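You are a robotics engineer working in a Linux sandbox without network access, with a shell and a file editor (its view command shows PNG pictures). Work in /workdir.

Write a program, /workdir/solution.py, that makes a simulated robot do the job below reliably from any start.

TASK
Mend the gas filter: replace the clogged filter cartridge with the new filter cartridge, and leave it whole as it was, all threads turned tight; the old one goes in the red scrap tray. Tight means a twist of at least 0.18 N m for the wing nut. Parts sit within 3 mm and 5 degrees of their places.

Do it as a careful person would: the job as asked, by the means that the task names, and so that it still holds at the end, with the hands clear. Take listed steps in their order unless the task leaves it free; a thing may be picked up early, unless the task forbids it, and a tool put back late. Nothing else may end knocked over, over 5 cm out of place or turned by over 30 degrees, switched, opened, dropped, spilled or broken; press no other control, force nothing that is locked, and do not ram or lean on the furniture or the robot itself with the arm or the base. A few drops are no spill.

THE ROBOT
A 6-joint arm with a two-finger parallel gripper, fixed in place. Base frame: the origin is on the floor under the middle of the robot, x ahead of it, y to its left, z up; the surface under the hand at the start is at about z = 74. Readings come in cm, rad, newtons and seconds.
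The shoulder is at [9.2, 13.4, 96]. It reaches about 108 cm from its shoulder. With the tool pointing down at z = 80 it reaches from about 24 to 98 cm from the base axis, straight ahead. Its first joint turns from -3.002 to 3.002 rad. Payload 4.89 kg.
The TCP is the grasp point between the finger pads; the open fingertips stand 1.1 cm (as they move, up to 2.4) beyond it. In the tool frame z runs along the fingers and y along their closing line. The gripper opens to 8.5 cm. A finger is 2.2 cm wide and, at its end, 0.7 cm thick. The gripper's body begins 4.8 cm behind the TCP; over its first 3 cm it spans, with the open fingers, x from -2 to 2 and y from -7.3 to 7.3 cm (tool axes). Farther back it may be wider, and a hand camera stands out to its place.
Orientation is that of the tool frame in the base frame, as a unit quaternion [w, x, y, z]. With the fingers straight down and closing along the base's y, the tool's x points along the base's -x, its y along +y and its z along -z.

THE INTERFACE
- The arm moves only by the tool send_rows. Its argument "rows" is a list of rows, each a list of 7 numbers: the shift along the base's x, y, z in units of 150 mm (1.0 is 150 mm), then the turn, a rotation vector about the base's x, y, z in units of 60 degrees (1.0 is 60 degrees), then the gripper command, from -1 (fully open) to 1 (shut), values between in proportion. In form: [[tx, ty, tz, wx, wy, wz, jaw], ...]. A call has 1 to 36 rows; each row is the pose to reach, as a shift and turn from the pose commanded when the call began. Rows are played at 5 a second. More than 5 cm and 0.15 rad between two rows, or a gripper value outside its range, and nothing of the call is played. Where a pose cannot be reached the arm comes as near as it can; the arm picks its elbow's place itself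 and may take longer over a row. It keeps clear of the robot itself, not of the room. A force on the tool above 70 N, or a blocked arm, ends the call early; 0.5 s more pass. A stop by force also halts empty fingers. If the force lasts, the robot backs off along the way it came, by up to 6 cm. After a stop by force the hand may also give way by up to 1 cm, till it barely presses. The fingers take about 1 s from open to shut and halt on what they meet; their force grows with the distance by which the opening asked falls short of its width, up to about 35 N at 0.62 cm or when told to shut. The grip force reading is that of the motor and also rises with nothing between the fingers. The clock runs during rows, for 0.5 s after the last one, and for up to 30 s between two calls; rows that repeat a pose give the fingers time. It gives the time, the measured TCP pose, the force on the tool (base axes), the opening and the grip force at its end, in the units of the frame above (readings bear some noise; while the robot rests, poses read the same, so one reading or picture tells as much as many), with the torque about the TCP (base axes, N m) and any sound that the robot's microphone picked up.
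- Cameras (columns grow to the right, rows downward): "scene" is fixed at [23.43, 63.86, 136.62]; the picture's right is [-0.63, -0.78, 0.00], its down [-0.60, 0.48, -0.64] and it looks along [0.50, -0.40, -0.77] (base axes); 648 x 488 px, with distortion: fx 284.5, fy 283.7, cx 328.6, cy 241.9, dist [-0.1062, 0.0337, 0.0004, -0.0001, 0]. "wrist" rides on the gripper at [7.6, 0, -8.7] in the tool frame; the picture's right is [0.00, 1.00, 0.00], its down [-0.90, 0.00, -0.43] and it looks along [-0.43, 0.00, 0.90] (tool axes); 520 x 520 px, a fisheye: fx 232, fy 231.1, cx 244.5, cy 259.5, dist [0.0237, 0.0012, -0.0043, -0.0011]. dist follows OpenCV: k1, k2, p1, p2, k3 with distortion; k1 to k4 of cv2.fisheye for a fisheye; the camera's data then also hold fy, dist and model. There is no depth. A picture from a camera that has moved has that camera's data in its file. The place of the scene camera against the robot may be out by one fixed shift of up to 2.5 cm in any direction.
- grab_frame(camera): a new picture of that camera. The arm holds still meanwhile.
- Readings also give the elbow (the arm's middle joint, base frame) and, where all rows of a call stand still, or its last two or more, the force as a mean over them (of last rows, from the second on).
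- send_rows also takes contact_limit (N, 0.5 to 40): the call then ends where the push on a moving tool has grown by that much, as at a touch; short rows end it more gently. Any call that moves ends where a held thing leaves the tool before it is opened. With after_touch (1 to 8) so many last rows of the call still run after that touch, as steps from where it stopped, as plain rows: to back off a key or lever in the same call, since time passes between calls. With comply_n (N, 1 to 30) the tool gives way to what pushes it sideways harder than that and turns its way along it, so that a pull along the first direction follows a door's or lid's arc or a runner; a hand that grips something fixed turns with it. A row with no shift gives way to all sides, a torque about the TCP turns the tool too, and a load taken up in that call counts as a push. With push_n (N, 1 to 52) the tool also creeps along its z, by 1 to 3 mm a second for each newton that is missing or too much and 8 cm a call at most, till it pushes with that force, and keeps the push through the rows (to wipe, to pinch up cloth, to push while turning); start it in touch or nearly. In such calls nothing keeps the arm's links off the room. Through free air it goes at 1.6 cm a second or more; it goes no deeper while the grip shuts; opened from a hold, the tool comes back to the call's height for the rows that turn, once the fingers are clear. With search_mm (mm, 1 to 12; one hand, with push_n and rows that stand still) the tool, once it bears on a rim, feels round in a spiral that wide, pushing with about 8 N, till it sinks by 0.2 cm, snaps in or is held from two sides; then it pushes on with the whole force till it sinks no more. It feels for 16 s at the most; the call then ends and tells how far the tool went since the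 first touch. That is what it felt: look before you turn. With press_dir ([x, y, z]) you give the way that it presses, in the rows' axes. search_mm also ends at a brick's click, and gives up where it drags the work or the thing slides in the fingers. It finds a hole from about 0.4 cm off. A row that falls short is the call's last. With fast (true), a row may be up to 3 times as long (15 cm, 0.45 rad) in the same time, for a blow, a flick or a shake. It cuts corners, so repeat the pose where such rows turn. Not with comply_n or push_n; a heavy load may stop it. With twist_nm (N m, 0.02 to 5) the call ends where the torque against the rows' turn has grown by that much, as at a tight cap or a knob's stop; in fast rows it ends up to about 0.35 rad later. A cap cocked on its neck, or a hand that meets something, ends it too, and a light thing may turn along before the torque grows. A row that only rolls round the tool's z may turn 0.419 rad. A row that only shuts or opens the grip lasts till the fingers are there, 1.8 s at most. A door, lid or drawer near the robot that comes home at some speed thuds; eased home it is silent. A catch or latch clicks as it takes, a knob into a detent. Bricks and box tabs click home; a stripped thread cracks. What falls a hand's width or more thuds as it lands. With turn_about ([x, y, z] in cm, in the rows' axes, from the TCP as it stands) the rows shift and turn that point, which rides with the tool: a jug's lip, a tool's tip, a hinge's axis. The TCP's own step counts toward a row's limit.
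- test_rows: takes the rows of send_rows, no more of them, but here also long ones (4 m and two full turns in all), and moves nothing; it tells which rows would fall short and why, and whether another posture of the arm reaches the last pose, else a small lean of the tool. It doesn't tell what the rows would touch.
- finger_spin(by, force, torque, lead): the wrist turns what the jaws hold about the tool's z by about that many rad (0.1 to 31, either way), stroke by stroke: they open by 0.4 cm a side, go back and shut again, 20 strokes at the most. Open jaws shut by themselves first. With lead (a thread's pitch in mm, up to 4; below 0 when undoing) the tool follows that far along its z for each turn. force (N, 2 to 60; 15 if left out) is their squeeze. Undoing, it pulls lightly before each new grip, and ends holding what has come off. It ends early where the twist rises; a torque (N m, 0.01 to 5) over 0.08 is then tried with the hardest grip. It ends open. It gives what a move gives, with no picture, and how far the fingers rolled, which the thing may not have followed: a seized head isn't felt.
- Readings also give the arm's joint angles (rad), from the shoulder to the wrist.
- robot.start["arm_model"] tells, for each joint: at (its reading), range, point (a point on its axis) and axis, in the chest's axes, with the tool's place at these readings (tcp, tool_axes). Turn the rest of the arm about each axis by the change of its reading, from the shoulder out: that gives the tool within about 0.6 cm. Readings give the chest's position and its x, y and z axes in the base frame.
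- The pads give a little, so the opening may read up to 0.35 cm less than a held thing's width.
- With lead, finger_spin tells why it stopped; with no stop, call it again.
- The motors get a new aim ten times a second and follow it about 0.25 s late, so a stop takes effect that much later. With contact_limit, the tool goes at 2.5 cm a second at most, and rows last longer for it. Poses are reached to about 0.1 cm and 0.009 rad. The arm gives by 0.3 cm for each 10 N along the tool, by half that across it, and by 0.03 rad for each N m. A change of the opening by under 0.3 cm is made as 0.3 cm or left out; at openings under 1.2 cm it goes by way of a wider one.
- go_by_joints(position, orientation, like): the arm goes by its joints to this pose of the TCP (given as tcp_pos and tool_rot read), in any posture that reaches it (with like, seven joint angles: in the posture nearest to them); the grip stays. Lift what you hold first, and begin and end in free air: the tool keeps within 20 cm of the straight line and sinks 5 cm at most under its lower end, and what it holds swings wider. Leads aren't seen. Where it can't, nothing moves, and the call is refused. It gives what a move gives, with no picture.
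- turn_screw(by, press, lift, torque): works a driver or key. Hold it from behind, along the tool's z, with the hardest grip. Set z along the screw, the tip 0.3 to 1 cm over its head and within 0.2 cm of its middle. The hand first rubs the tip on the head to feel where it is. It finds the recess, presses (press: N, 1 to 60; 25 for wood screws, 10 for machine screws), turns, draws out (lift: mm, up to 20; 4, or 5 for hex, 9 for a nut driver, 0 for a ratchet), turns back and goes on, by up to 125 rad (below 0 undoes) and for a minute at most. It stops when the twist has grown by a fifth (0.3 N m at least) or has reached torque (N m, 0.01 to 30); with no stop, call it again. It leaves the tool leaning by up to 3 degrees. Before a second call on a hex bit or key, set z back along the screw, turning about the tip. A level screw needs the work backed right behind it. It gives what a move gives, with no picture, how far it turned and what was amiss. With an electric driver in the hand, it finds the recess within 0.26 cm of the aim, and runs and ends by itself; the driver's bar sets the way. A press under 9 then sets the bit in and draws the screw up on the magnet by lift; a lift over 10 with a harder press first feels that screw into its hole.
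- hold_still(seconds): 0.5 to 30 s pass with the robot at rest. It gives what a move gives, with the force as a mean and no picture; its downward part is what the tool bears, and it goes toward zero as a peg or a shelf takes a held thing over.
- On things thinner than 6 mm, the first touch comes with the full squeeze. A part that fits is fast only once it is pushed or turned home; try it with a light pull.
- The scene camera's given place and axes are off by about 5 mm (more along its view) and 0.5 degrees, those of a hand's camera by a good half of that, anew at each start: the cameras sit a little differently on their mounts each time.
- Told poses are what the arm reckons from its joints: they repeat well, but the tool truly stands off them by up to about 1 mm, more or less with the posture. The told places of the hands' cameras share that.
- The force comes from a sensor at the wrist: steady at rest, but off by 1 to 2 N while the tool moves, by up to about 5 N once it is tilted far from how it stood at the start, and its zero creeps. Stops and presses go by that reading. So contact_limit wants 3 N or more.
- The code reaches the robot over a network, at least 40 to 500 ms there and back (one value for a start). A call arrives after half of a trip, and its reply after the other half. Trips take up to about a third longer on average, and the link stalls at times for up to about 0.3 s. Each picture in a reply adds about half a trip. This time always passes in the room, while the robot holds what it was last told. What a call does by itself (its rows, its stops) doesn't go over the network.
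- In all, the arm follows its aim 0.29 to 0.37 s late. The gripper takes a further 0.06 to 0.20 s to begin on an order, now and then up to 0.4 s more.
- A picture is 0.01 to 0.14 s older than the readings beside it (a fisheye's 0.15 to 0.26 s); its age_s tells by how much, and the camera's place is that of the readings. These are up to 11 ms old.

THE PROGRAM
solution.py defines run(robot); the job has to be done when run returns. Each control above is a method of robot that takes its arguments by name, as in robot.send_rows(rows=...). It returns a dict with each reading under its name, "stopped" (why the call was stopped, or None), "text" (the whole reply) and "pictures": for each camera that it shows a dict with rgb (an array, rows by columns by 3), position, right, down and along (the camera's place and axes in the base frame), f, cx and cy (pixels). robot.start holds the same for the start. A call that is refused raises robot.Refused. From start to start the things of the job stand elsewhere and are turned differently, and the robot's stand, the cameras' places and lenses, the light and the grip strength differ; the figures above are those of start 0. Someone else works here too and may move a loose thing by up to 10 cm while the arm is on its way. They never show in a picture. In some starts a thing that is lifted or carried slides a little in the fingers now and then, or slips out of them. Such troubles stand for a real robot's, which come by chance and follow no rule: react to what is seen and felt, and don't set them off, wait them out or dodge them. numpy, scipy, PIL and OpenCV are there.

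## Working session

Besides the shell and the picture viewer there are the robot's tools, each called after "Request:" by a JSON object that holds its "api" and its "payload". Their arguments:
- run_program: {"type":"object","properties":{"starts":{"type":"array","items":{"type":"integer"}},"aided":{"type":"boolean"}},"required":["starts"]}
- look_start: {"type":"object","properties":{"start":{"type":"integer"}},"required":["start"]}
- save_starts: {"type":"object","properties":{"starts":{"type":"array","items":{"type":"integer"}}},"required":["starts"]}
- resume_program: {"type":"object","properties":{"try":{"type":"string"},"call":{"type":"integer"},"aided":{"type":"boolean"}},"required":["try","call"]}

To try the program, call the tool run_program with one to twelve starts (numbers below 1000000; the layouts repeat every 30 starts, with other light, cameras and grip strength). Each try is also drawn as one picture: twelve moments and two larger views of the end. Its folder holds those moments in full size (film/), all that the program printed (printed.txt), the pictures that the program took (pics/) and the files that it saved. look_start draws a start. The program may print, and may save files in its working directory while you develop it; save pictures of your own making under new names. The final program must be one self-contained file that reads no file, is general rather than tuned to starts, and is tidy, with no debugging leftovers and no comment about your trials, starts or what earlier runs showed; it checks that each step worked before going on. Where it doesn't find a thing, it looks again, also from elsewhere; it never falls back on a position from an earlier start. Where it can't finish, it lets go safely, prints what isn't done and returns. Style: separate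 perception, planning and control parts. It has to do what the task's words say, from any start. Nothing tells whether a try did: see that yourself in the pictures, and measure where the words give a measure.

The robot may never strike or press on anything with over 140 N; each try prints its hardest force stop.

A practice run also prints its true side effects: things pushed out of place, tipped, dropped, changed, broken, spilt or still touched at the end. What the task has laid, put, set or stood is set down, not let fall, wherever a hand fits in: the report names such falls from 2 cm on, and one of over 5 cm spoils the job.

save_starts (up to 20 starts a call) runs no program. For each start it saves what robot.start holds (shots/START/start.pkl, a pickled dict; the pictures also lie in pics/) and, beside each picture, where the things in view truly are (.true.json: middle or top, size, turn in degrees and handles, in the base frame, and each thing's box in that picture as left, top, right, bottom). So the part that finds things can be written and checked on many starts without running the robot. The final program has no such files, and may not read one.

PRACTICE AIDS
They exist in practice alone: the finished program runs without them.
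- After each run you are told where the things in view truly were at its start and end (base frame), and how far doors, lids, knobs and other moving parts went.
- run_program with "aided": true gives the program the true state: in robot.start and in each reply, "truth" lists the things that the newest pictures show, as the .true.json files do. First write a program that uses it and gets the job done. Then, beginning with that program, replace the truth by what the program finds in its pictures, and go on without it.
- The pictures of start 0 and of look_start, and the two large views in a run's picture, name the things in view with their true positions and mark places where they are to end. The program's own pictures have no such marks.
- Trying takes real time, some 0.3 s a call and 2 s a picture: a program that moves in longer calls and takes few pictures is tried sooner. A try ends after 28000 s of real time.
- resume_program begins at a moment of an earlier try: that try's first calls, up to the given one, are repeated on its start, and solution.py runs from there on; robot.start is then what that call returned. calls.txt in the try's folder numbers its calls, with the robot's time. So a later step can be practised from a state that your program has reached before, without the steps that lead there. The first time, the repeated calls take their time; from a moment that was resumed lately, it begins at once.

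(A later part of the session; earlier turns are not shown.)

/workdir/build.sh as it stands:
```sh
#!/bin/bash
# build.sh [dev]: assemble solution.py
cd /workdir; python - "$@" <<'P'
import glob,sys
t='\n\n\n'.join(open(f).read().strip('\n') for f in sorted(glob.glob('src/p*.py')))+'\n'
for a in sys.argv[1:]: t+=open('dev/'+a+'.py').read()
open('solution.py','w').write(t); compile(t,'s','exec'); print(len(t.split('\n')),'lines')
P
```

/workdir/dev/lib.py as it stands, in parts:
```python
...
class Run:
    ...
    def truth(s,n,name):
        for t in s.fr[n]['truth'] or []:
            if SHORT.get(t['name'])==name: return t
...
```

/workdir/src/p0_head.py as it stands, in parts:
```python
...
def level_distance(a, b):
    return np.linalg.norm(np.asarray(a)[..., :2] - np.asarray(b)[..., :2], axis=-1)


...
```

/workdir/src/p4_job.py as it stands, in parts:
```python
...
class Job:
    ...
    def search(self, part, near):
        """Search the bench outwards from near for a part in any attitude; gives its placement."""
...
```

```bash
        bearing, top = self.shape.bearing(self.filter), self.seat(NUT) + WING_HEIGHT * UP
        poses = []
        for yaw in bearing + twist + np.array([2.0, 0.0, -2.0]):
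            poses += [Pose(top + 6.5 * UP + 6.0 * heading(yaw), yaw), Pose(top + 3.0 * UP, yaw)]
        return [pose for pose in poses if self.clearance([pose], FULL_OPENING) > 1.0]

    def viewpoints(self, place, height):
        """Clear poses that look down at place from up to three sides, from this height or more."""
        bearing, poses = self.shape.bearing(place), []
        for turns in ((2.0, 1.5, 1.0), (0.0, 0.4, -0.4), (-2.0, -1.5, -1.0)):
            options = (Pose(place + rise * UP - back * heading(bearing + turn), bearing + turn)
                       for turn in turns for rise in height + np.arange(0, 13, 4) for back in (3.0, -3.0))
            poses.append(next((pose for pose in options if self.clearance([pose], FULL_OPENING) > 1.5), None))
        return [pose for pose in poses if pose]

    # ---- Grips and places ------------------------------------------------------------

    def approach_cost(self, part, pose, opening):
        """What the lack of room costs on the way straight down to a grip; inf where there is none."""
        rising = [pose.shifted(rise * UP) for rise in (0, 1.5, 3, 6, 9, STUD_TOP + 2.5)]
        gap = self.clearance(rising, opening, ignore=(part,))
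        return 1.5 * max(0.0, 2.5 - gap) ** 1.5 + 20.0 * max(0.0, -gap) if gap > -1.2 else np.inf

    def cheapest(self, part, options):
        """The best of options (cost, grip pose, opening, ...), once the room for each is counted."""
        best = (np.inf, None)
        for option in sorted(options, key=lambda option: option[0]):
            if option[0] < best[0]:
                cost = option[0] + self.approach_cost(part, *option[1:3])
                if cost < best[0]:
                    best = (cost, option[1:])
        if best[1] is None:
            raise JobError(f"the {part.name} cannot be reached")
        return best[1]

    def choose_grip(self, part, place):
        """The best pose in which to grip a part that stands at place."""
        bearing = self.shape.bearing(place.foot)
        if part is NUT:
            yaws = place.wings - FLAT_ANGLE + np.pi * np.arange(-2, 3)
        else:
            yaws = bearing + np.radians(np.arange(-165, 151, 15))
        leans = np.radians(np.arange(-42, 43, 6) if part.tips > 1 else np.arange(-18, 19, 6))
        return self.cheapest(part, [(6.0 * abs(lean) + 0.5 * abs(yaw - bearing), grip_pose(part, place.foot, yaw, lean),
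                                     approach_opening(part)) for yaw in yaws for lean in leans])[0]

    def righting_grip(self, part, place, tried):
        """A grip on a part in any attitude: its pose, the opening to come with, and the hold.

        It is chosen so that the part can be set down upright, and unlike the poses tried.
        """
        bearing, steepness = self.shape.bearing(place.foot), abs(place.axis[2])
        if steepness > 0.94:
            square, spacing = place.wings, np.pi / (2 if part is NUT else 12)
        else:
            square, spacing = direction(place.axis), np.pi / (2 if steepness < 0.35 else 1)
        options = []
        for yaw in bearing + wrap(square + np.arange(0, 2 * np.pi - 0.01, spacing) - bearing + 0.2) - 0.2:
            target, width = pinch(part, place, yaw)
            room = target[2] - max(BENCH_Z, place.underside(part)[2]) - 0.1
            for lean in LEANS:
                deep = min(room, 1.2 * np.cos(lean) + FINGER_WIDTH / 2 * abs(np.sin(lean)))
                for depth in (deep, deep - 0.55):
                    pose = pad_pose(target, depth, yaw, lean, width)
                    hold, cost = righted(Hold.between(part, place, pose))
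                    cost += 2.0 * abs(lean) + 0.2 * abs(yaw - bearing) + 3.0 * (deep - depth)
                    cost += 6.0 * sum(level_distance(old.pos, pose.pos) < 2.5 and abs(old.yaw - yaw) < 0.4
                                      for old in tried)
                    if depth > -0.1 and width < FULL_OPENING - 1.0:
                        options.append((cost, pose, min(FULL_OPENING, width + 1.5), hold))
        return self.cheapest(part, options)

    def carrying_yaw(self, hold, foot, height, near):
        """The yaw nearest to near at which the hand has room to lower the part from height onto foot."""
        def cost(yaw):
            poses = [hold.pose_for(point(foot, z), yaw) for z in (foot[2], BENCH_Z + height)]
            gap = self.clearance(poses, approach_opening(hold.part), ignore=tuple(self.stack))
            return abs(yaw - near) + 4.0 * max(0.0, 2.0 - gap)

        yaw = min(near + np.radians(np.arange(-345, 346, 15)), key=cost)
        if not np.isfinite(cost(yaw)):
            raise JobError(f"the place for the {hold.part.name} cannot be reached")
        return float(yaw)

    def nut_grip(self, foot, wings, way):
        """The pose on the flats of the nut's hub that leaves most room to turn it this way."""
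        poses = [grip_pose(NUT, foot, wings + way * FLAT_ANGLE + k * np.pi) for k in range(-3, 4)]
        return max(filter(self.shape.reaches, poses), key=lambda pose: self.shape.room_to_turn(pose, way))

    def parking_spot(self, avoid=()):
        """A bare, roomy place near the filter and in easy reach."""
        grid, bare = self.bare
        room = np.minimum.reduce([bare, self.distance(grid + 0.5 * UP) - 1.0, self.beyond_tray(grid) - 1.0,
                                  *(level_distance(grid, foot) - 2.0 for foot in avoid)])
        radius = level_distance(grid, self.shape.base)
        cost = (level_distance(grid, self.filter) + 6.0 * np.maximum(0, 7.0 - room)
                + 1.5 * np.maximum(0, radius - 76) + 1.5 * np.maximum(0, 40 - radius))
        if self.leaflet is not None:
            foot, behind = self.leaflet
            cost += np.maximum(0, (grid - foot) @ heading(behind) + 14)
        best = np.unravel_index(cost.argmin(), cost.shape)
        if room[best] < 3.5:
            raise JobError("there is no free place on the bench")
        return grid[best]
E
python - <<'E'
p='/workdir/src/p3_ctrl.py'; t=open(p).read()
t=t.replace('''    def holds(self, part):
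        return abs(self.reading["width"] - part.width) < 0.4 and self.reading["gripper_force"] > 6
''','''    @property
    def width(self):
        return self.reading["width"]

    @property
    def gripping(self):
        return self.width > self.opening + 0.3 and self.reading["gripper_force"] > 6
''')
t=t.replace('''    def close_on(self, part):
        """Grip firmly; whether the part is then between the pads."""
        self.set_opening(part.width - 1.0, rows=3)
        return self.holds(part)
''','''    def close_on(self, part):
        """Grip firmly; whether the part is then squarely between the pads."""
        self.set_opening(part.width - 1.0, rows=3)
        return self.gripping and abs(self.width - part.width) < 0.4
''')
open(p,'w').write(t)
E
cat > src/p4_job.py <<'E'
# ======================================================================================
# The job
# ======================================================================================

ATTEMPTS = 4
POST_MARGIN = 1.5       # between a carried part and the top of the stud
SEAT_TOLERANCE = 0.25
FINAL_TWIST = 0.33


class Job:
    def __init__(self, robot):
        self.robot = robot
        self.arm = Arm(robot)
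        self.scene = Scene(ArmShape(robot.start))
        self.mount_error = np.zeros(3)
        self.wings = 0.0            # line of the nut's wings as the filter was found
        self.hold = None            # how the carried part sits
        self.sight_error = None     # how much too high the camera sees it; None if it is not upright
        self.lost_at = None         # where a part was last known to be
        self.tried_grips = []

    # ---- Looking and getting about ---------------------------------------------------

    def look(self):
        view = View(self.arm.picture("wrist"), (self.arm.measured.pos, self.arm.tool_axes), self.arm.width)
        view.correct(self.mount_error)
        return view

    def travel(self, goal):
        """Go to a pose through free air, with or without a part."""
        arm = self.arm
        for _ in range(3):
            corners = self.scene.route(arm.pose, goal, max(arm.width, arm.opening), self.hold)
            stopped = arm.move(*corners, step=2.5 if self.hold else 3.5, rest=2)
            self.check_grip()
            if not stopped:
                return
            arm.move(arm.pose.shifted(3.0 * UP), step=1.0)
        raise JobError(f"the arm was stopped: {stopped}")

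    def look_from(self, pose):
        self.travel(pose)
        return self.look()

    def look_round(self, place, height):
        """Views of place from several sides."""
        poses = self.scene.viewpoints(place, height)
        if poses and abs(poses[-1].yaw - self.arm.pose.yaw) < abs(poses[0].yaw - self.arm.pose.yaw):
            poses.reverse()
        self.arm.opening = FULL_OPENING
        return [self.look_from(pose) for pose in poses]

    def rise(self):
        """Straight up, until the open fingers are clear."""
        self.arm.move(self.scene.headroom(self.arm.pose, FULL_OPENING), step=1.5, rest=2)

    # ---- Survey ----------------------------------------------------------------------

    def spot_tray(self):
        """The rough place of the tray, which shows from afar and is close to the filter."""
        def views():
            yield View(self.robot.start["pictures"]["scene"])
            yield self.look()
            for yaw in (1.2, -1.2):
                yield self.look_from(replace(self.arm.pose, yaw=yaw, lean=0.3))
                yield View(self.arm.picture("scene"))

        for view in views():
            tray = find_tray(view, point([40, 0], BENCH_Z), 90, 1.0)
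            if tray:
                return tray[0]
        raise JobError("the scrap tray was not found")

    def survey(self):
        """Find the filter, the tray, the leaflet, the new cartridge and the bare bench."""
        scene, views = self.scene, []
        self.arm.move(self.arm.pose.at_height(max(self.arm.pose.pos[2], OVERLOOK_Z)))
        tray = self.spot_tray()
        for side, turn in ((0, 0), (12, 1.0), (-12, -1.0)):
            views.append(self.look_from(scene.overlook(tray, side, turn)))
            foot, score = best_place(views, filter_score, tray, 45, 0.7, 8.0 * UP)
            if score > 0.45:
                break
        if score < 0.3:
            raise JobError("the filter was not found")
        nearer = np.sign((tray - foot) @ heading(scene.shape.bearing(foot) + np.pi / 2))
        for side, turn in ((0, 0), (-12 * nearer, -0.7 * nearer)):
            views.append(self.look_from(scene.overlook(foot, side, turn)))
        scene.assume_closed(best_place(views[-2:], filter_score, foot, 4, 0.25, 8.0 * UP)[0])
        scene.tray = find_tray(views[0], tray, 20, 0.5) or (tray, 0.0)
        scene.leaflet = find_leaflet(views, scene.filter)
        scene.bare = bare_bench(views, scene.filter)
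        place = self.locate(NEW_CARTRIDGE, views, scene.filter, 45, exact=False)
        scene.loose[NEW_CARTRIDGE] = place or self.search(NEW_CARTRIDGE, scene.filter)

    def measure_filter(self):
        """Find the filter's axis, the nut's wings, the valve's turn and the wrist camera's mount error."""
        scene, views = self.scene, []
        for twist in (0.0, -0.6):
            views += [self.look_from(pose) for pose in scene.filter_viewpoints(twist)]
            mount_error, foot, agreeing = calibrate(views, scene.seat(BOWL))
            wings, contrast = wing_angle(views, point(foot, BENCH_Z + NUT.seat), BRASS)
            if agreeing >= 4 and contrast > 0.3:
                self.mount_error, self.wings = mount_error, wings
                scene.assume_closed(point(foot, BENCH_Z), wings)
                scene.valve_turn = find_valve_turn(views, scene.filter)
                return
        raise JobError("the filter could not be measured")

    # ---- Finding parts ---------------------------------------------------------------

    def locate(self, part, views, middle, reach, exact=True):
        """Where the views show the part standing on the bench near middle, or None."""
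        foot, score = best_place(views, lambda views, feet: standing_score(views, part, feet),
                                 point(middle, BENCH_Z), reach, min(0.4, part.radius / 5),
                                 np.array([(part.radius + part.bore) / 2, 0.0, part.height]),
                                 lambda feet: self.scene.distance(feet + 0.3 * UP, ignore=(part,)) > -2.5)
        if score < 0.4 or any(level_distance(foot, other.foot) < 2.0
                              for name, other in self.scene.loose.items() if name is not part):
            return None
        if exact:
            foot, quality = refine_standing(views[0], part, foot, 0.6)
            if quality < 0.4:
                return None
        return Placement.upright(foot, wing_angle(views, foot, BENCH)[0] if part is NUT else 0.0)

    def find_on_post(self, part):
        """Where the part is on the post, or None."""
        seat = self.scene.seat(part)
        views = self.look_round(self.scene.filter + STUD_TOP * UP, 5.0)
        foot, score = fit_height(views, part, seat, -0.1, 1.2, reach=0.8)
        if score < 0.5:
            return None
        if level_distance(foot, seat) < 0.25:
            foot = point(seat, foot[2] if foot[2] > seat[2] + SEAT_TOLERANCE else seat[2])
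        return Placement.upright(foot, wing_angle(views, foot, BRASS)[0] if part is NUT else 0.0)

    def search(self, part, near):
        """Search the bench outwards from near for a part in any attitude; gives its placement."""
        near, best, examined = point(near, BENCH_Z), (None, 0.0), []
        for middle in (near, *(near + 28.0 * heading(np.radians(np.arange(0, 360, 60))))):
            views, known = self.look_round(middle, 20.0), self.scene.pieces()
            for spot in likely_spots(views, part, middle, 22.0, known) if views else ():
                if all(level_distance(spot, other) > 2.0 for other in examined):
                    examined.append(spot)
                    found = fit_silhouette(self.look_round(spot, 9.0) or views, part, spot, known)
                    best = max(best, found, key=lambda result: result[1])
                    if best[1] > 0.7:
                        return best[0]
            if best[1] > 0.5:
                return best[0]
        raise JobError(f"the {part.name} was not found")

    # ---- Gripping --------------------------------------------------------------------

    def check_grip(self):
        if self.hold and not self.arm.gripping:
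            raise PartLost

    def take_hold(self, part, place):
        """Close on the part that stands at place and note how it sits."""
        arm, foot = self.arm, place.foot
        if not arm.close_on(part):
            raise PartLost
        view, wings = self.look(), place.wings
        if part in self.scene.loose:
            foot, _ = refine_standing(view, part, foot, 0.3)
        if part is NUT:
            wings = wing_angle([view], foot, BENCH if part in self.scene.loose else BRASS)[0]
        self.hold = Hold.between(part, Placement.upright(foot, wings), arm.measured)
        self.sight_error = fit_height([view], part, foot, -0.24, 0.24)[0][2] - foot[2]

    def watch_hold(self):
        """Look whether the carried part has slid down in the fingers."""
        self.check_grip()
        if self.sight_error is not None:
            expected = self.hold.placement(self.arm.measured).foot + self.sight_error * UP
            foot, score = fit_height([self.look()], self.hold.part, expected, -1.6, 0.8)
            if score > 0.4 and abs(expected[2] - foot[2]) > 0.13:
                self.hold = self.hold.sunk(expected[2] - foot[2])

    def lift(self, height):
        """Raise the held part until its underside is this far above the bench."""
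        self.scene.loose.pop(self.hold.part, None)
        self.scene.stack.pop(self.hold.part, None)
        for _ in range(3):
            missing = BENCH_Z + height - self.hold.underside(self.arm.pose)[2]
            if missing < 0.3:
                return
            stopped = self.arm.move(self.arm.pose.shifted(missing * UP), step=0.6, rest=2, contact_limit=15)
            self.check_grip()
            if stopped:
                raise PartLost
            self.watch_hold()

    def release(self):
        """Open the fingers gently and draw them away upwards."""
        arm, width = self.arm, self.arm.width
        opening = min(FULL_OPENING, max(width + 1.6, WING_SPAN + 1.2 if self.hold and self.hold.part is NUT else 0))
        self.hold = None
        arm.set_opening(min(opening, width + 0.6))
        arm.set_opening(opening)
        self.rise()

    def let_go(self):
        """Free the hand wherever it is; what it still holds is first lowered until it touches."""
        arm = self.arm
        if arm.gripping:
            arm.move(arm.pose.at_height(BENCH_Z + 1.5), step=0.4, contact_limit=TOUCH)
        self.release()

    def pick_from_bench(self, part):
        arm, scene = self.arm, self.scene
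        for _ in range(ATTEMPTS):
            expected = scene.loose[part]
            pose = scene.choose_grip(part, expected)
            arm.opening = FULL_OPENING
            view = self.look_from(scene.headroom(pose.shifted((HOVER_HEIGHT - part.tips) * UP), FULL_OPENING))
            place = self.locate(part, [view], expected.foot, 13)
            if place is None:
                break
            scene.loose[part] = place
            if level_distance(place.foot, expected.foot) < 1.5:
                if self.descend_round(part, place):
                    self.take_hold(part, scene.loose[part])
                    self.lift(HOVER_HEIGHT)
                    return
                self.rise()
        raise PartLost

    def descend_round(self, part, place):
        """Bring the open fingers down round a part; whether it then stands between them."""
        arm = self.arm
        pose = self.scene.choose_grip(part, place)
        arm.opening = approach_opening(part)
        self.travel(self.scene.headroom(pose.shifted((HOVER_HEIGHT - part.tips) * UP), arm.opening))
        if arm.move(pose, step=0.5, rest=2, contact_limit=TOUCH + 1):
            return False
        seen = self.locate(part, [self.look()], place.foot, 1.5)
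        if seen is None or level_distance(seen.foot, place.foot) > 0.8:
            return False
        self.scene.loose[part] = seen
        if part is NUT and abs(wrap(seen.wings - place.wings, np.pi)) > 0.3:
            return False
        arm.move(pose.shifted(seen.foot - place.foot), step=0.3)
        return True

    def pick_from_post(self, part):
        arm, scene, place = self.arm, self.scene, self.scene.stack[part]
        if part is NUT:
            pose = scene.nut_grip(place.foot, place.wings, 1)
        else:
            pose = grip_pose(part, place.foot, scene.shape.bearing(scene.filter))
        arm.opening = approach_opening(part)
        self.travel(pose.at_height(max(pose.pos[2], BENCH_Z + STUD_TOP) + 3.5))
        if arm.move(pose, step=0.4, rest=3, contact_limit=TOUCH + 1):
            raise PartLost
        unloaded = arm.upward_force
        self.take_hold(part, place)
        if part is NUT:
            self.unscrew_nut(unloaded)
        self.lift(STUD_TOP + POST_MARGIN)

    # ---- Putting down; each tells whether the part is then where it was meant to go ----

    def carry_over(self, foot, height, yaw):
        """Carry the part until it hangs above foot, this far above the bench."""
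        self.travel(self.hold.pose_for(point(foot, BENCH_Z + height), yaw))

    def lower_onto(self, foot, creep=99.0):
        """Lower the part onto foot, the last creep cm slowly; how far above foot it touches."""
        arm = self.arm
        pose = self.hold.pose_for(foot, arm.pose.yaw)
        stopped = None
        if arm.pose.pos[2] > pose.pos[2] + creep:
            stopped = arm.move(pose.shifted(creep * UP), step=0.5, contact_limit=TOUCH)
        if not stopped:
            arm.move(pose.shifted(-0.8 * UP), step=0.2, contact_limit=TOUCH)
        self.check_grip()
        return self.hold.underside(arm.measured)[2] - foot[2]

    def stand_on(self, foot):
        """Set the part that hangs above foot down there, unless something is in the way."""
        part = self.hold.part
        self.watch_hold()
        if self.lower_onto(foot, 1.5) > 1.2:
            self.lift(HOVER_HEIGHT)
            return False
        self.scene.loose[part] = Placement.upright(foot, self.hold.placement(self.arm.pose).wings)
        self.release()
        return True

    def park(self):
        """Stand the carried part on a free place of the bench."""
        taken = []
        for _ in range(ATTEMPTS):
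            spot = self.scene.parking_spot(taken)
            self.carry_over(spot, HOVER_HEIGHT, self.scene.carrying_yaw(self.hold, spot, HOVER_HEIGHT, self.arm.pose.yaw))
            if self.stand_on(spot):
                return True
            taken.append(spot)
        raise JobError(f"the {self.hold.part.name} could not be set down")

    def put_in_tray(self):
        scene = self.scene
        for _ in range(ATTEMPTS):
            floor = scene.tray[0] + TRAY_FLOOR * UP
            self.carry_over(floor, HOVER_HEIGHT, scene.carrying_yaw(self.hold, floor, HOVER_HEIGHT, self.arm.pose.yaw))
            scene.tray = find_tray(self.look(), scene.tray[0], 24, 0.5) or scene.tray
            if level_distance(scene.tray[0], floor) < 2.0 and self.stand_on(floor):
                return self.scrap_is_in_tray()
        raise JobError("the clogged cartridge could not be set in the tray")

    def scrap_is_in_tray(self):
        scene = self.scene
        self.arm.opening = FULL_OPENING
        view = self.look_from(scene.overlook(scene.tray[0]).shifted(-8.0 * UP))
        scene.tray = find_tray(view, scene.tray[0], 24, 0.5) or scene.tray
        foot, score = best_place([view], lambda views, feet: standing_score(views, OLD_CARTRIDGE, feet, RED),
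                                 scene.tray[0] + TRAY_FLOOR * UP, 6.0, 0.3, OLD_CARTRIDGE.height * UP)
        if score > 0.2:
            scene.loose[OLD_CARTRIDGE] = Placement.upright(foot)
        return score > 0.2

    def align_over_post(self, yaw):
        """Hang the part upright and centred above the stud."""
        for _ in range(3):
            hold = self.hold
            self.carry_over(self.scene.filter, STUD_TOP + POST_MARGIN, yaw)
            self.watch_hold()
            if self.hold is hold:
                return

    def put_on_post(self):
        arm, scene, part = self.arm, self.scene, self.hold.part
        seat = scene.seat(part)
        self.align_over_post(scene.carrying_yaw(self.hold, seat, STUD_TOP + POST_MARGIN, scene.shape.bearing(seat)))
        self.lower_onto(seat)
        for searches_left in (2, 1, 0):
            self.watch_hold()
            if self.hold.underside(arm.measured)[2] < seat[2] + SEAT_TOLERANCE:
                scene.stack[part] = Placement.upright(seat)
                self.release()
                return self.is_seated(part)
            if searches_left:
                arm.feel_for_hole(10)
        self.lift(STUD_TOP + POST_MARGIN)
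        return not self.park()

    def is_seated(self, part):
        """Whether the camera shows the part in its seat; raises PartLost if it is not on the post."""
        seat = self.scene.seat(part)
        foot, score = fit_height([self.look()], part, seat, -0.4, 1.2)
        if score < 0.5 or abs(foot[2] - seat[2]) > SEAT_TOLERANCE:
            place = self.find_on_post(part)
            if place is None:
                raise PartLost
            self.scene.stack[part] = place
        return np.allclose(self.scene.stack[part].foot, seat, atol=SEAT_TOLERANCE)

    # ---- The wing nut ----------------------------------------------------------------

    def regrip_nut(self, way):
        """Let go of the threaded nut and take it again with room to turn it this way.

        Gives the force reading in between.
        """
        arm, place = self.arm, self.hold.placement(self.arm.pose)
        place = Placement.upright(point(self.scene.filter, place.foot[2]), place.wings)
        pose = self.scene.nut_grip(place.foot, place.wings, way)
        self.hold = None
        arm.set_opening(approach_opening(NUT))
        arm.roll(pose.yaw - arm.pose.yaw)
        arm.move(pose, rest=2)
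        unloaded = arm.upward_force
        if not arm.close_on(NUT):
            raise PartLost
        self.hold = Hold.between(NUT, place, pose)
        return unloaded

    def nut_is_threaded(self, unloaded):
        """Whether the held nut resists a light pull."""
        arm, pose = self.arm, self.arm.pose
        arm.move(pose.shifted(0.35 * UP), step=0.2, rest=3)
        self.check_grip()
        if unloaded - arm.upward_force < 2.5:
            stopped = arm.move(pose.shifted(1.0 * UP), step=0.15, contact_limit=TOUCH)
            self.check_grip()
            if not stopped:
                return False
        arm.move(pose, step=0.2)
        return True

    def turn_nut(self, way, **options):
        """One stroke, following the thread; way 1 undoes. Gives why it was stopped."""
        angle = way * min(np.pi, self.scene.shape.room_to_turn(self.arm.pose, way))
        stopped = self.arm.roll(angle, THREAD_PITCH * angle / (2 * np.pi), **options)
        self.check_grip()
        return stopped

    def unscrew_nut(self, unloaded):
        """Turn the held nut until it is off the thread."""
        for _ in range(30):
            self.turn_nut(1)
            if not self.nut_is_threaded(unloaded):
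                return
            unloaded = self.regrip_nut(1)
        raise JobError("the wing nut does not come off")

    def start_nut(self):
        """Set the carried nut on the stud and turn it; whether its thread has caught."""
        arm, scene = self.arm, self.scene
        tip = scene.filter + STUD_TOP * UP
        yaw = scene.nut_grip(tip, self.wings + 0.4, -1).yaw
        for attempt in range(ATTEMPTS):
            self.align_over_post(yaw)
            unloaded = arm.upward_force
            aim = tip + 0.15 * np.sqrt(attempt) * heading(2.4 * attempt)
            arm.move(self.hold.pose_for(aim + 0.8 * UP, yaw), step=0.5)
            self.lower_onto(aim)
            arm.move(self.hold.pose_for(aim, yaw).at_height(arm.pose.pos[2] - 0.12), rest=2)
            self.turn_nut(-1, step=0.2, twist_nm=0.15)
            if self.nut_is_threaded(unloaded):
                place = Placement.upright(tip - 0.2 * UP, self.hold.placement(arm.pose).wings)
                scene.stack[NUT], self.hold = place, Hold.between(NUT, place, arm.pose)
                return True
            self.lift(STUD_TOP + POST_MARGIN)
        return False

    def run_nut_down(self):
        """Turn the started nut until the twist rises; whether it went the whole length of the thread."""
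        turned = np.pi
        for _ in range(30):
            self.regrip_nut(-1)
            yaw = self.arm.pose.yaw
            stopped = self.turn_nut(-1, step=0.2, twist_nm=0.15)
            turned += yaw - self.arm.pose.yaw
            if stopped:
                break
        self.scene.stack[NUT] = self.hold.placement(self.arm.pose)
        return THREAD_PITCH * turned / (2 * np.pi) > STUD_TOP - NUT.seat - SEAT_TOLERANCE - 0.05

    def tighten_nut(self):
        """Turn the nut on in small steps; whether it then bears the final twist at rest."""
        arm = self.arm
        self.regrip_nut(-1)
        for _ in range(30):
            arm.roll(-0.05)
            arm.rest()
            self.check_grip()
            if arm.twist > FINAL_TWIST:
                arm.roll(0.02)
                return True
        return False

    def fit_nut(self):
        if not self.start_nut():
            return not self.park()
        tight = any(self.run_nut_down() and self.tighten_nut() for _ in range(2))
        self.scene.stack[NUT] = Placement.upright(self.scene.seat(NUT), self.hold.placement(self.arm.pose).wings)
        self.release()
        if not tight:
            raise PartLost
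        return self.is_seated(NUT)

    # ---- Parts that have left the fingers --------------------------------------------

    def recover(self, part):
        """Find a lost part; if it has fallen over or lies awkwardly, stand it on a free place."""
        scene = self.scene
        if level_distance(self.lost_at, scene.filter) < 5.0:
            place = self.find_on_post(part)
            if place:
                scene.stack[part] = place
                return
        place = self.search(part, self.lost_at)
        crowded = min(scene.distance(place.foot + 0.3 * UP), scene.beyond_tray(place.foot)) < part.extent + 1.0
        if place.tilt < 0.2 and not crowded:
            scene.loose[part] = place
        else:
            self.fetch(part, place)

    def fetch(self, part, place):
        """Grip a part in any attitude, turn it as upright as the hand can and park it."""
        arm = self.arm
        pose, arm.opening, hold = self.scene.righting_grip(part, place, self.tried_grips)
        self.tried_grips.append(pose)
        self.travel(self.scene.headroom(pose.shifted(3.0 * UP), arm.opening))
        if arm.move(pose, step=0.4, rest=2, contact_limit=TOUCH) and arm.pose.pos[2] > pose.pos[2] + 0.5:
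            raise PartLost
        arm.set_opening(0.0, rows=3)
        if not arm.gripping:
            raise PartLost
        self.hold, self.sight_error = hold, None
        self.lift(self.scene.headroom(pose, arm.width, hold).pos[2] - pose.pos[2] + place.underside(part)[2] - BENCH_Z)
        self.park()

    # ---- The whole -------------------------------------------------------------------

    def transfer(self, part, deliver):
        """Pick a part up from wherever it is and deliver it, anew until that has worked."""
        scene, self.tried_grips = self.scene, []
        for _ in range(5 * ATTEMPTS):
            try:
                if part in scene.stack:
                    self.pick_from_post(part)
                elif part in scene.loose:
                    self.pick_from_bench(part)
                else:
                    self.recover(part)
                if self.hold and deliver():
                    return
            except PartLost:
                self.lost_at = self.arm.measured.pos
                self.let_go()
                scene.stack.pop(part, None)
                scene.loose.pop(part, None)
        raise JobError(f"the {part.name} could not be put in its place")

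    def finish(self):
        """Check from above that the scrap is still in its tray, and leave the hand there."""
        if not self.scrap_is_in_tray():
            self.transfer(OLD_CARTRIDGE, self.put_in_tray)

    def steps(self):
        """The steps of the job, in order."""
        def move(part, deliver):
            return lambda: self.transfer(part, deliver)

        return [("find the things", self.survey),
                ("measure the filter", self.measure_filter),
                ("take off the wing nut", move(NUT, self.park)),
                ("take off the bowl", move(BOWL, self.park)),
                ("take off the ring", move(RING, self.park)),
                ("put the clogged cartridge in the tray", move(OLD_CARTRIDGE, self.put_in_tray)),
                ("fit the new cartridge", move(NEW_CARTRIDGE, self.put_on_post)),
                ("fit the ring", move(RING, self.put_on_post)),
                ("fit the bowl", move(BOWL, self.put_on_post)),
                ("fit and tighten the wing nut", move(NUT, self.fit_nut)),
                ("check the tray", self.finish)]

    def give_up(self, errors):
        """Set down what the hand holds, on a free place if that can be done, and clear the hand."""
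        for action in (self.park, self.let_go) if self.hold and self.hold.part not in self.scene.stack else (self.let_go,):
            try:
                action()
                return
            except errors:
                continue


def run(robot):
    job, errors = Job(robot), (JobError, PartLost, robot.Refused)
    steps = job.steps()
    for index, (_, step) in enumerate(steps):
        try:
            step()
        except errors as error:
            job.give_up(errors)
            print(f"Stopped: {error}. Not done: " + "; ".join(name for name, _ in steps[index:]) + ".")
            return
    print("The filter is mended.")
E
python - <<'E'
p='/workdir/dev/logger.py'; t=open(p).read()
t=t.replace("'' if x.axis[2]>0.999 else ' a'+_f(x.axis))","'' if x.axis[2]>0.999 else ' t%.0f h%.0f'%(np.degrees(x.tilt),np.degrees(direction(x.axis))))")
t=t.replace("(_f(x.foot),np.degrees(x.lean),np.degrees(x.wings))\n    if isinstance(x,View)","(_f(x.inside.foot),np.degrees(x.lean),np.degrees(x.inside.wings))\n    if isinstance(x,View)")
t=t.replace("'measure_slide',","'fit_height','find_valve_turn','likely_spots','fit_silhouette',")
t=t.replace("foot=_JOB[0].hold.foot,lean=_JOB[0].hold.lean,wings=_JOB[0].hold.wings)","foot=_JOB[0].hold.inside.foot,lean=_JOB[0].hold.lean,axes=_JOB[0].hold.inside.axes),known=None if _JOB[0].scene.filter is None else [x.astype(np.float32) for x in _JOB[0].scene.pieces()],sight=_JOB[0].sight_error")
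t=t.replace("'rise','carry_over')","'rise','carry_over','look_round')")
t=t.replace("_JOB=[None];","_wrapm(Scene,'righting_grip')\n_JOB=[None];")
open(p,'w').write(t)
E
cat > dev/t11.py <<'E'
from lib import *
np.set_printoptions(linewidth=200,suppress=True)
errs={}
for d in sorted(glob.glob('/workdir/runs/014_*')):
    R=Run(d.split('/')[-1]); vs=[R.view(n) for n,_ in R.frames('measure_filter')[:6]]
    t=time.time(); a=find_valve_turn(vs,R.filter); o='%d valve %.0f (%s) %.1fs'%(R.start,np.degrees(a),truths(R.start)['filter bowl']['yaw'],time.time()-t)
    for p in ('nut','bowl'):
        f,s=fit_height(vs[1::2],PARTS[p],R.filter+PARTS[p].seat*UP,-.1,1.2,.8); o+=' %s %s %.2f'%(p,(f-R.filter-PARTS[p].seat*UP).round(2),s)
    print(o,'%.1fs'%(time.time()-t))
    for st in('watch_hold','take_hold'):
      for n,p in R.frames(st):
        t=R.truth(n,p)
        if t is None or t['tilt']>2 or n>270: continue
        f=R.foot(n,p); g,s=fit_height([R.view(n)],PARTS[p],f,-1.6,0.8); errs.setdefault((p,st),[]).append([g[2]-f[2],s])
for k,e in sorted(errs.items()): e=np.array(e); print(k,len(e),e.mean(0).round(2),e.std(0).round(2),np.abs(e[:,0]).max().round(2),e[:,1].min().round(2))
for name,ns in (('014_start5',(236,239,242)),('014_start23',(117,))):
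    R=Run(name); t=R.truth(ns[0],'nut'); vs=[R.view(n) for n in ns]; c=point(t['centre'],74)
    known=valve_pieces(R.filter,find_valve_turn([R.view(n) for n,_ in R.frames('measure_filter')[:6]],R.filter))+[cylinder(R.filter,2.7,10.3)]
    t0=time.time(); sp=likely_spots(vs,NUT,c+[3,2,0],22,known); print([(s-c).round(1) for s in sp],time.time()-t0)
    pl,m=fit_silhouette(vs,NUT,sp[0],known); print(t,pl.carry(NUT.middle).round(2),np.degrees([pl.tilt,pl.wings,direction(pl.axis),np.arcsin(pl.axes[2,0])]).round(),m,time.time()-t0)
E
cd dev && python t11.py
```

```text
0 valve 270 (-90.0) 0.1s nut [ 0.   0.  -0.1] 0.70 bowl [ 0.  -0.1  0. ] 0.68 0.7s
1 valve 270 (-90.0) 0.1s nut [ 0.   0.  -0.1] 0.69 bowl [ 0.   0.  -0.1] 0.64 0.7s
11 valve 180 (-180.0) 0.1s nut [ 0.   0.  -0.1] 0.70 bowl [0. 0. 0.] 0.67 0.8s
14 valve 270 (-90.0) 0.1s nut [ 0.   0.  -0.1] 0.70 bowl [0. 0. 0.] 0.69 0.7s
17 valve 270 (-90.0) 0.2s nut [ 0.   0.  -0.1] 0.74 bowl [0. 0. 0.] 0.70 0.8s
2 valve 270 (-90.0) 0.1s nut [ 0.   0.  -0.1] 0.70 bowl [0. 0. 0.] 0.66 0.7s
21 valve 270 (-90.0) 0.1s nut [ 0.   0.  -0.1] 0.71 bowl [0. 0. 0.] 0.68 0.7s
23 valve 270 (-90.0) 0.1s nut [ 0.   0.  -0.1] 0.75 bowl [0.1 0.  0.1] 0.73 0.4s
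25 valve 270 (-90.0) 0.1s nut [ 0.   0.  -0.1] 0.71 bowl [0. 0. 0.] 0.66 0.6s
3 valve 270 (-90.0) 0.1s nut [ 0.   0.  -0.1] 0.72 bowl [0. 0. 0.] 0.69 0.6s
5 valve 270 (-90.0) 0.1s nut [ 0.   0.  -0.1] 0.72 bowl [0. 0. 0.] 0.69 0.8s
8 valve 270 (-90.0) 0.1s nut [ 0.   0.  -0.1] 0.73 bowl [0. 0. 0.] 0.73 0.5s
('bowl', 'take_hold') 24 [-0.04  0.69] [0.07 0.05] 0.16 0.56
('bowl', 'watch_hold') 48 [0.   0.69] [0.06 0.06] 0.12 0.57
('clogged', 'take_hold') 12 [0.04 0.65] [0.04 0.03] 0.12 0.56
('clogged', 'watch_hold') 22 [0.03 0.71] [0.05 0.03] 0.12 0.65
('new', 'take_hold') 12 [-0.01  0.7 ] [0.06 0.04] 0.12 0.64
('new', 'watch_hold') 32 [-0.02  0.7 ] [0.09 0.05] 0.32 0.61
('nut', 'take_hold') 22 [-0.04  0.65] [0.08 0.05] 0.2 0.54
('nut', 'watch_hold') 41 [-0.02  0.69] [0.06 0.08] 0.16 0.51
('ring', 'take_hold') 23 [0.   0.66] [0.06 0.05] 0.12 0.49
('ring', 'watch_hold') 51 [-0.    0.68] [0.06 0.04] 0.16 0.56
[array([ 0.8, -0. ,  0. ])] 0.07684493064880371
{'name': 'wing nut', 'centre': [43.9, 53.6, 74.9], 'size': [4.4, 1.8, 2.2], 'yaw': 75.0, 'tilt': 90, 'foot_top_z': [73.3, 76.4]} [43.9  53.45 75.08] [  99. -105.  162.  -21.] 0.9503316879272461 0.43181753158569336
[array([-0.6,  1.2,  0. ]), array([ 1. , 22.2,  0. ]), array([ -0.2, -15.4,   0. ])] 0.029608964920043945
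{'name': 'wing nut', 'centre': [59.2, 60.0, 74.8], 'size': [4.4, 1.8, 2.2], 'yaw': 126.0, 'tilt': 104, 'foot_top_z': [73.3, 76.3]} [59.4  60.07 74.88] [ 95. 137.  47.  -2.] 0.9525316953659058 0.15720105171203613
```

```bash
cd /workdir && ./build.sh logger && python - <<'E'
p='/workdir/dev/ev.py'
open(p,'w').write('''from lib import *
for d in sorted(glob.glob('/workdir/runs/%s_*'%sys.argv[1]),key=lambda x:int(x.split('start')[1])):
    R=Run(d.split('/')[-1]); out=[]; part=''
    for l in R.log:
        w=l.split()
        if len(w)<3: continue
        if '> transfer' in l: part=w[4]; dest=w[5]
        if 'left the tool' in l: out.append('%s SLIP %s/%s'%(w[0],part,dest[-4:]))
        elif 'INJECT' in l: out.append('%s INJ %s'%(w[0],part))
        elif '> let_go' in l: out.append('%s letgo'%w[0])
        elif 'TEXT' in l: out.append('%s feel'%w[0])
        elif '< find_on_post' in l: out.append('onpost')
        elif '< search' in l:
            n=max(k for k in R.fr if k<=int(w[0])); t=R.truth(n,part or 'new'); e=re.search(r'\\[(.*?)\\] w(\\S+?)( t(\\d+))?[ )]',l)
            out.append('found[t%s/%s r%.0f z%.1f]'%(e.group(4) or 0,t and t['tilt'],level_distance(t['centre'],R.filter) if t else -1,t['centre'][2]-74 if t else -1))
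        elif '> fetch' in l: out.append('fetch')
        elif '< is_seated False' in l or 'tray False' in l or '< start_nut False' in l or '_down False' in l or '< stand_on False' in l or 'round False' in l: out.append('%s %s=F'%(w[0],w[3]))
        elif 'REFUSED' in l or 'Traceback' in l or 'JobError' in l and '! transfer' not in l or 'STOP' in l and ('blocked' in l or 'short' in l or 'above 70' in l): out.append(' '.join(w[:1]+w[2:])[:70])
    print(R.start,':',' '.join(out[:int(sys.argv[2]) if len(sys.argv)>2 else 30]),'|',R.log[-2].split()[:2],open(d+'/printed.txt').read()[:22].strip())
''')
E
```

```text
1835 lines
```

Request:
{"api": "run_program", "payload": {"starts": [0,2,5,8,11,23,25,34,36,37,39,40], "aided": true}}

```text
start 0: the program ran to its end; ended at 699 s after 368 calls; force stops 0; side effects: none; picture: runs/015_start0/film.png
truly, at the start (base frame, cm): new filter cartridge middle [35.7, 69.8, 76.2], turned 162.0 degrees; filter bowl middle [54.5, 50.0, 81.3], turned -90.0 degrees; wing nut middle [54.5, 50.0, 85.4], turned -90.0 degrees; scrap top [53.9, 34.8, 74.4], turned -90.0 degrees; ear defenders middle [90.0, -2.0, 78.1], turned -60.0 degrees
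truly, at the end (base frame, cm): filter bowl middle [54.5, 50.0, 81.3], turned -102.0 degrees; wing nut middle [54.5, 50.0, 85.4], turned 77.0 degrees; clogged filter cartridge middle [54.0, 35.0, 76.6], turned -104.0 degrees; scrap top [53.9, 34.8, 74.4], turned -90.0 degrees; red scrap tray middle [53.9, 34.8, 75.5], turned -90.0 degrees; filter leaflet middle [76.2, 52.6, 87.3], turned -79.0 degrees
The filter is mended.

start 2: the program ran to its end; ended at 739 s after 329 calls; force stops 0; side effects: none; picture: runs/015_start2/film.png
truly, at the start (base frame, cm): new filter cartridge middle [67.8, 55.4, 76.2], turned -106.0 degrees; filter bowl middle [59.5, 50.0, 81.3], turned -90.0 degrees; wing nut middle [59.5, 50.0, 85.4], turned -90.0 degrees; scrap top [54.9, 23.9, 74.4], turned -55.0 degrees
truly, at the end (base frame, cm): filter bowl middle [59.4, 50.0, 81.3], turned -102.0 degrees; wing nut middle [59.5, 50.0, 85.4], turned 81.0 degrees; clogged filter cartridge middle [53.0, 22.4, 76.6], turned -91.0 degrees; scrap top [54.9, 23.9, 74.4], turned -55.0 degrees; red scrap tray middle [54.9, 23.9, 75.5], turned -55.0 degrees; filter leaflet middle [84.4, 51.2, 87.3], turned -82.0 degrees
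The filter is mended.

start 5: the program ran to its end; ended at 647 s after 326 calls; force stops 0; side effects: none; picture: runs/015_start5/film.png
truly, at the start (base frame, cm): new filter cartridge middle [41.3, 36.8, 76.2], turned 64.0 degrees; filter bowl middle [54.5, 40.0, 81.3], turned -90.0 degrees; wing nut middle [54.5, 40.0, 85.4], turned -90.0 degrees; scrap top [54.6, 21.6, 74.4], turned -99.0 degrees
truly, at the end (base frame, cm): filter bowl middle [54.5, 40.0, 81.3], turned -103.0 degrees; wing nut middle [54.5, 40.0, 85.4], turned 82.0 degrees; clogged filter cartridge middle [55.0, 21.5, 76.6], turned -105.0 degrees; scrap top [54.6, 21.6, 74.4], turned -99.0 degrees; red scrap tray middle [54.6, 21.6, 75.5], turned -99.0 degrees; filter leaflet middle [78.2, 45.7, 87.3], turned -101.0 degrees
The filter is mended.

start 8: the program ran to its end; ended at 447 s after 200 calls; force stops 0; side effects: none; picture: runs/015_start8/film.png
truly, at the start (base frame, cm): new filter cartridge middle [75.9, 66.1, 76.2], turned 177.0 degrees; filter bowl middle [64.5, 60.0, 81.3], turned -90.0 degrees; wing nut middle [64.5, 60.0, 85.4], turned -90.0 degrees; scrap top [73.3, 35.8, 74.4], turned -88.0 degrees
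truly, at the end (base frame, cm): new filter cartridge middle [75.9, 66.1, 76.2], turned 177.0 degrees; swarf catcher ring middle [59.2, 39.9, 74.5], turned -90.0 degrees; filter bowl middle [53.7, 49.4, 77.0], turned -90.0 degrees; wing nut middle [52.2, 60.0, 75.1], turned -90.0 degrees; clogged filter cartridge middle [74.3, 32.3, 76.6], turned -105.0 degrees; scrap top [73.3, 35.8, 74.4], turned -88.0 degrees; red scrap tray middle [73.3, 35.8, 75.5], turned -88.0 degrees; ear defenders middle [100.0, 8.0, 78.1], turned -60.0 degrees; filter leaflet middle [91.5, 69.2, 87.3], turned -90.0 degrees
Stopped: the new filter cartridge was not found. Not done: fit the new cartridge; fit the ring; fit the bowl; fit and tighten the wing nut; check the tray.

start 11: the program ran to its end; ended at 854 s after 425 calls; force stops 0; side effects: none; picture: runs/015_start11/film.png
truly, at the start (base frame, cm): new filter cartridge middle [90.4, -58.1, 76.2], turned 53.0 degrees; filter bowl middle [60.0, -59.5, 81.3], turned -180.0 degrees; wing nut middle [60.0, -59.5, 85.4], turned -180.0 degrees; scrap top [33.3, -54.5, 74.4], turned 165.0 degrees; red scrap tray middle [33.3, -54.5, 75.5], turned 165.0 degrees
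truly, at the end (base frame, cm): filter bowl middle [60.0, -59.5, 81.3], turned -173.0 degrees; wing nut middle [60.0, -59.5, 85.4], turned -11.0 degrees; clogged filter cartridge middle [33.0, -54.6, 76.6], turned 149.0 degrees; scrap top [33.3, -54.5, 74.4], turned 165.0 degrees; red scrap tray middle [33.3, -54.5, 75.5], turned 165.0 degrees; filter leaflet middle [55.9, -86.9, 87.3], turned 163.0 degrees
The filter is mended.

start 23: the program ran to its end; ended at 636 s after 351 calls; force stops 0; side effects: none; picture: runs/015_start23/film.png
truly, at the start (base frame, cm): new filter cartridge middle [59.7, 82.4, 76.2], turned -76.0 degrees; filter bowl middle [64.5, 60.0, 81.3], turned -90.0 degrees; wing nut middle [64.5, 60.0, 85.4], turned -90.0 degrees; scrap top [55.0, 38.2, 74.4], turned -64.0 degrees; red scrap tray middle [55.0, 38.2, 75.5], turned -64.0 degrees
truly, at the end (base frame, cm): filter bowl middle [64.5, 60.0, 81.3], turned -80.0 degrees; wing nut middle [64.5, 60.0, 85.4], turned 78.0 degrees; clogged filter cartridge middle [55.1, 38.0, 76.6], turned -90.0 degrees; scrap top [55.0, 38.2, 74.4], turned -64.0 degrees; red scrap tray middle [55.0, 38.2, 75.5], turned -64.0 degrees
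The filter is mended.

start 25: the program ran to its end; ended at 405 s after 190 calls; force stops 0; side effects: none; picture: runs/015_start25/film.png
truly, at the start (base frame, cm): new filter cartridge middle [71.7, 63.1, 76.2], turned -56.0 degrees; filter bowl middle [54.5, 45.0, 81.3], turned -90.0 degrees; wing nut middle [54.5, 45.0, 85.4], turned -90.0 degrees; scrap top [53.3, 16.8, 74.4], turned -120.0 degrees
truly, at the end (base frame, cm): new filter cartridge middle [71.7, 63.1, 76.2], turned -56.0 degrees; swarf catcher ring middle [43.9, 34.0, 74.5], turned -91.0 degrees; filter bowl middle [52.4, 59.6, 77.0], turned -90.0 degrees; wing nut middle [42.4, 45.1, 75.1], turned 89.0 degrees; clogged filter cartridge middle [53.5, 16.4, 76.6], turned -135.0 degrees; scrap top [53.3, 16.8, 74.4], turned -120.0 degrees; red scrap tray middle [53.3, 16.8, 75.5], turned -120.0 degrees; filter leaflet middle [79.1, 32.2, 87.3], turned -81.0 degrees
Stopped: there is no clear way for the hand. Not done: fit the new cartridge; fit the ring; fit the bowl; fit and tighten the wing nut; check the tray.

start 34: the program ran to its end; ended at 649 s after 326 calls; force stops 0; side effects: none; picture: runs/015_start34/film.png
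truly, at the start (base frame, cm): new filter cartridge middle [44.0, 62.5, 76.2], turned 175.0 degrees; filter bowl middle [59.5, 50.0, 81.3], turned -90.0 degrees; wing nut middle [59.5, 50.0, 85.4], turned -90.0 degrees; scrap top [48.3, 34.0, 74.4], turned -100.0 degrees; red scrap tray middle [48.3, 34.0, 75.5], turned -100.0 degrees
truly, at the end (base frame, cm): filter bowl middle [59.5, 50.0, 81.3], turned -100.0 degrees; wing nut middle [59.5, 50.0, 85.4], turned 79.0 degrees; clogged filter cartridge middle [48.1, 34.0, 76.6], turned -120.0 degrees; scrap top [48.3, 34.0, 74.4], turned -100.0 degrees; red scrap tray middle [48.3, 34.0, 75.5], turned -100.0 degrees; filter leaflet middle [78.2, 61.5, 87.3], turned -90.0 degrees
The filter is mended.

start 36: the program ran to its end; ended at 596 s after 323 calls; force stops 0; side effects: none; picture: runs/015_start36/film.png
truly, at the start (base frame, cm): new filter cartridge middle [42.4, 59.6, 76.2], turned 84.0 degrees; filter bowl middle [54.5, 45.0, 81.3], turned -90.0 degrees; wing nut middle [54.5, 45.0, 85.4], turned -90.0 degrees; scrap top [42.8, 29.1, 74.4], turned -94.0 degrees
truly, at the end (base frame, cm): filter bowl middle [54.5, 45.0, 81.3], turned -99.0 degrees; wing nut middle [54.5, 45.0, 85.4], turned -105.0 degrees; clogged filter cartridge middle [43.0, 29.1, 76.6], turned -105.0 degrees; scrap top [42.8, 29.1, 74.4], turned -94.0 degrees; red scrap tray middle [42.8, 29.1, 75.5], turned -94.0 degrees
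The filter is mended.

start 37: the program ran to its end; ended at 651 s after 340 calls; force stops 0; side effects: none; picture: runs/015_start37/film.png
truly, at the start (base frame, cm): new filter cartridge middle [49.4, 68.9, 76.2], turned 167.0 degrees; filter bowl middle [59.5, 55.0, 81.3], turned -90.0 degrees; wing nut middle [59.5, 55.0, 85.4], turned -90.0 degrees; scrap top [49.8, 36.2, 74.4], turned -70.0 degrees
truly, at the end (base frame, cm): filter bowl middle [59.5, 55.0, 81.3], turned -108.0 degrees; wing nut middle [59.5, 55.0, 85.4], turned 79.0 degrees; clogged filter cartridge middle [50.0, 36.0, 76.6], turned -89.0 degrees; scrap top [49.8, 36.2, 74.4], turned -70.0 degrees; red scrap tray middle [49.8, 36.2, 75.5], turned -70.0 degrees
The filter is mended.

start 39: the program ran to its end; ended at 756 s after 362 calls; force stops 0; side effects: none; picture: runs/015_start39/film.png
truly, at the start (base frame, cm): new filter cartridge middle [41.0, 39.6, 76.2], turned -108.0 degrees; filter bowl middle [54.5, 40.0, 81.3], turned -90.0 degrees; wing nut middle [54.5, 40.0, 85.4], turned -90.0 degrees; scrap top [47.2, 23.7, 74.4], turned -50.0 degrees; red scrap tray middle [47.2, 23.7, 75.5], turned -50.0 degrees; filter leaflet middle [81.7, 31.1, 87.3], turned -92.0 degrees
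truly, at the end (base frame, cm): filter bowl middle [54.4, 40.0, 81.3], turned -103.0 degrees; wing nut middle [54.5, 40.0, 85.4], turned -101.0 degrees; clogged filter cartridge middle [45.4, 22.0, 76.6], turned -90.0 degrees; scrap top [47.2, 23.7, 74.4], turned -50.0 degrees; red scrap tray middle [47.2, 23.7, 75.5], turned -50.0 degrees; filter leaflet middle [81.7, 31.1, 87.3], turned -92.0 degrees
The filter is mended.

start 40: the program ran to its end; ended at 636 s after 332 calls; force stops 0; side effects: none; picture: runs/015_start40/film.png
truly, at the start (base frame, cm): new filter cartridge middle [55.4, 53.8, 76.2], turned -69.0 degrees; filter bowl middle [59.5, 40.0, 81.3], turned -90.0 degrees; wing nut middle [59.5, 40.0, 85.4], turned -90.0 degrees; scrap top [62.3, 12.5, 74.4], turned -87.0 degrees
truly, at the end (base frame, cm): filter bowl middle [59.4, 40.0, 81.3], turned -90.0 degrees; wing nut middle [59.5, 40.0, 85.4], turned 77.0 degrees; clogged filter cartridge middle [63.0, 12.4, 76.6], turned -105.0 degrees; scrap top [62.3, 12.5, 74.4], turned -87.0 degrees; red scrap tray middle [62.3, 12.5, 75.5], turned -87.0 degrees; ear defenders middle [95.0, -12.0, 78.1], turned -60.0 degrees
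The filter is mended.
```

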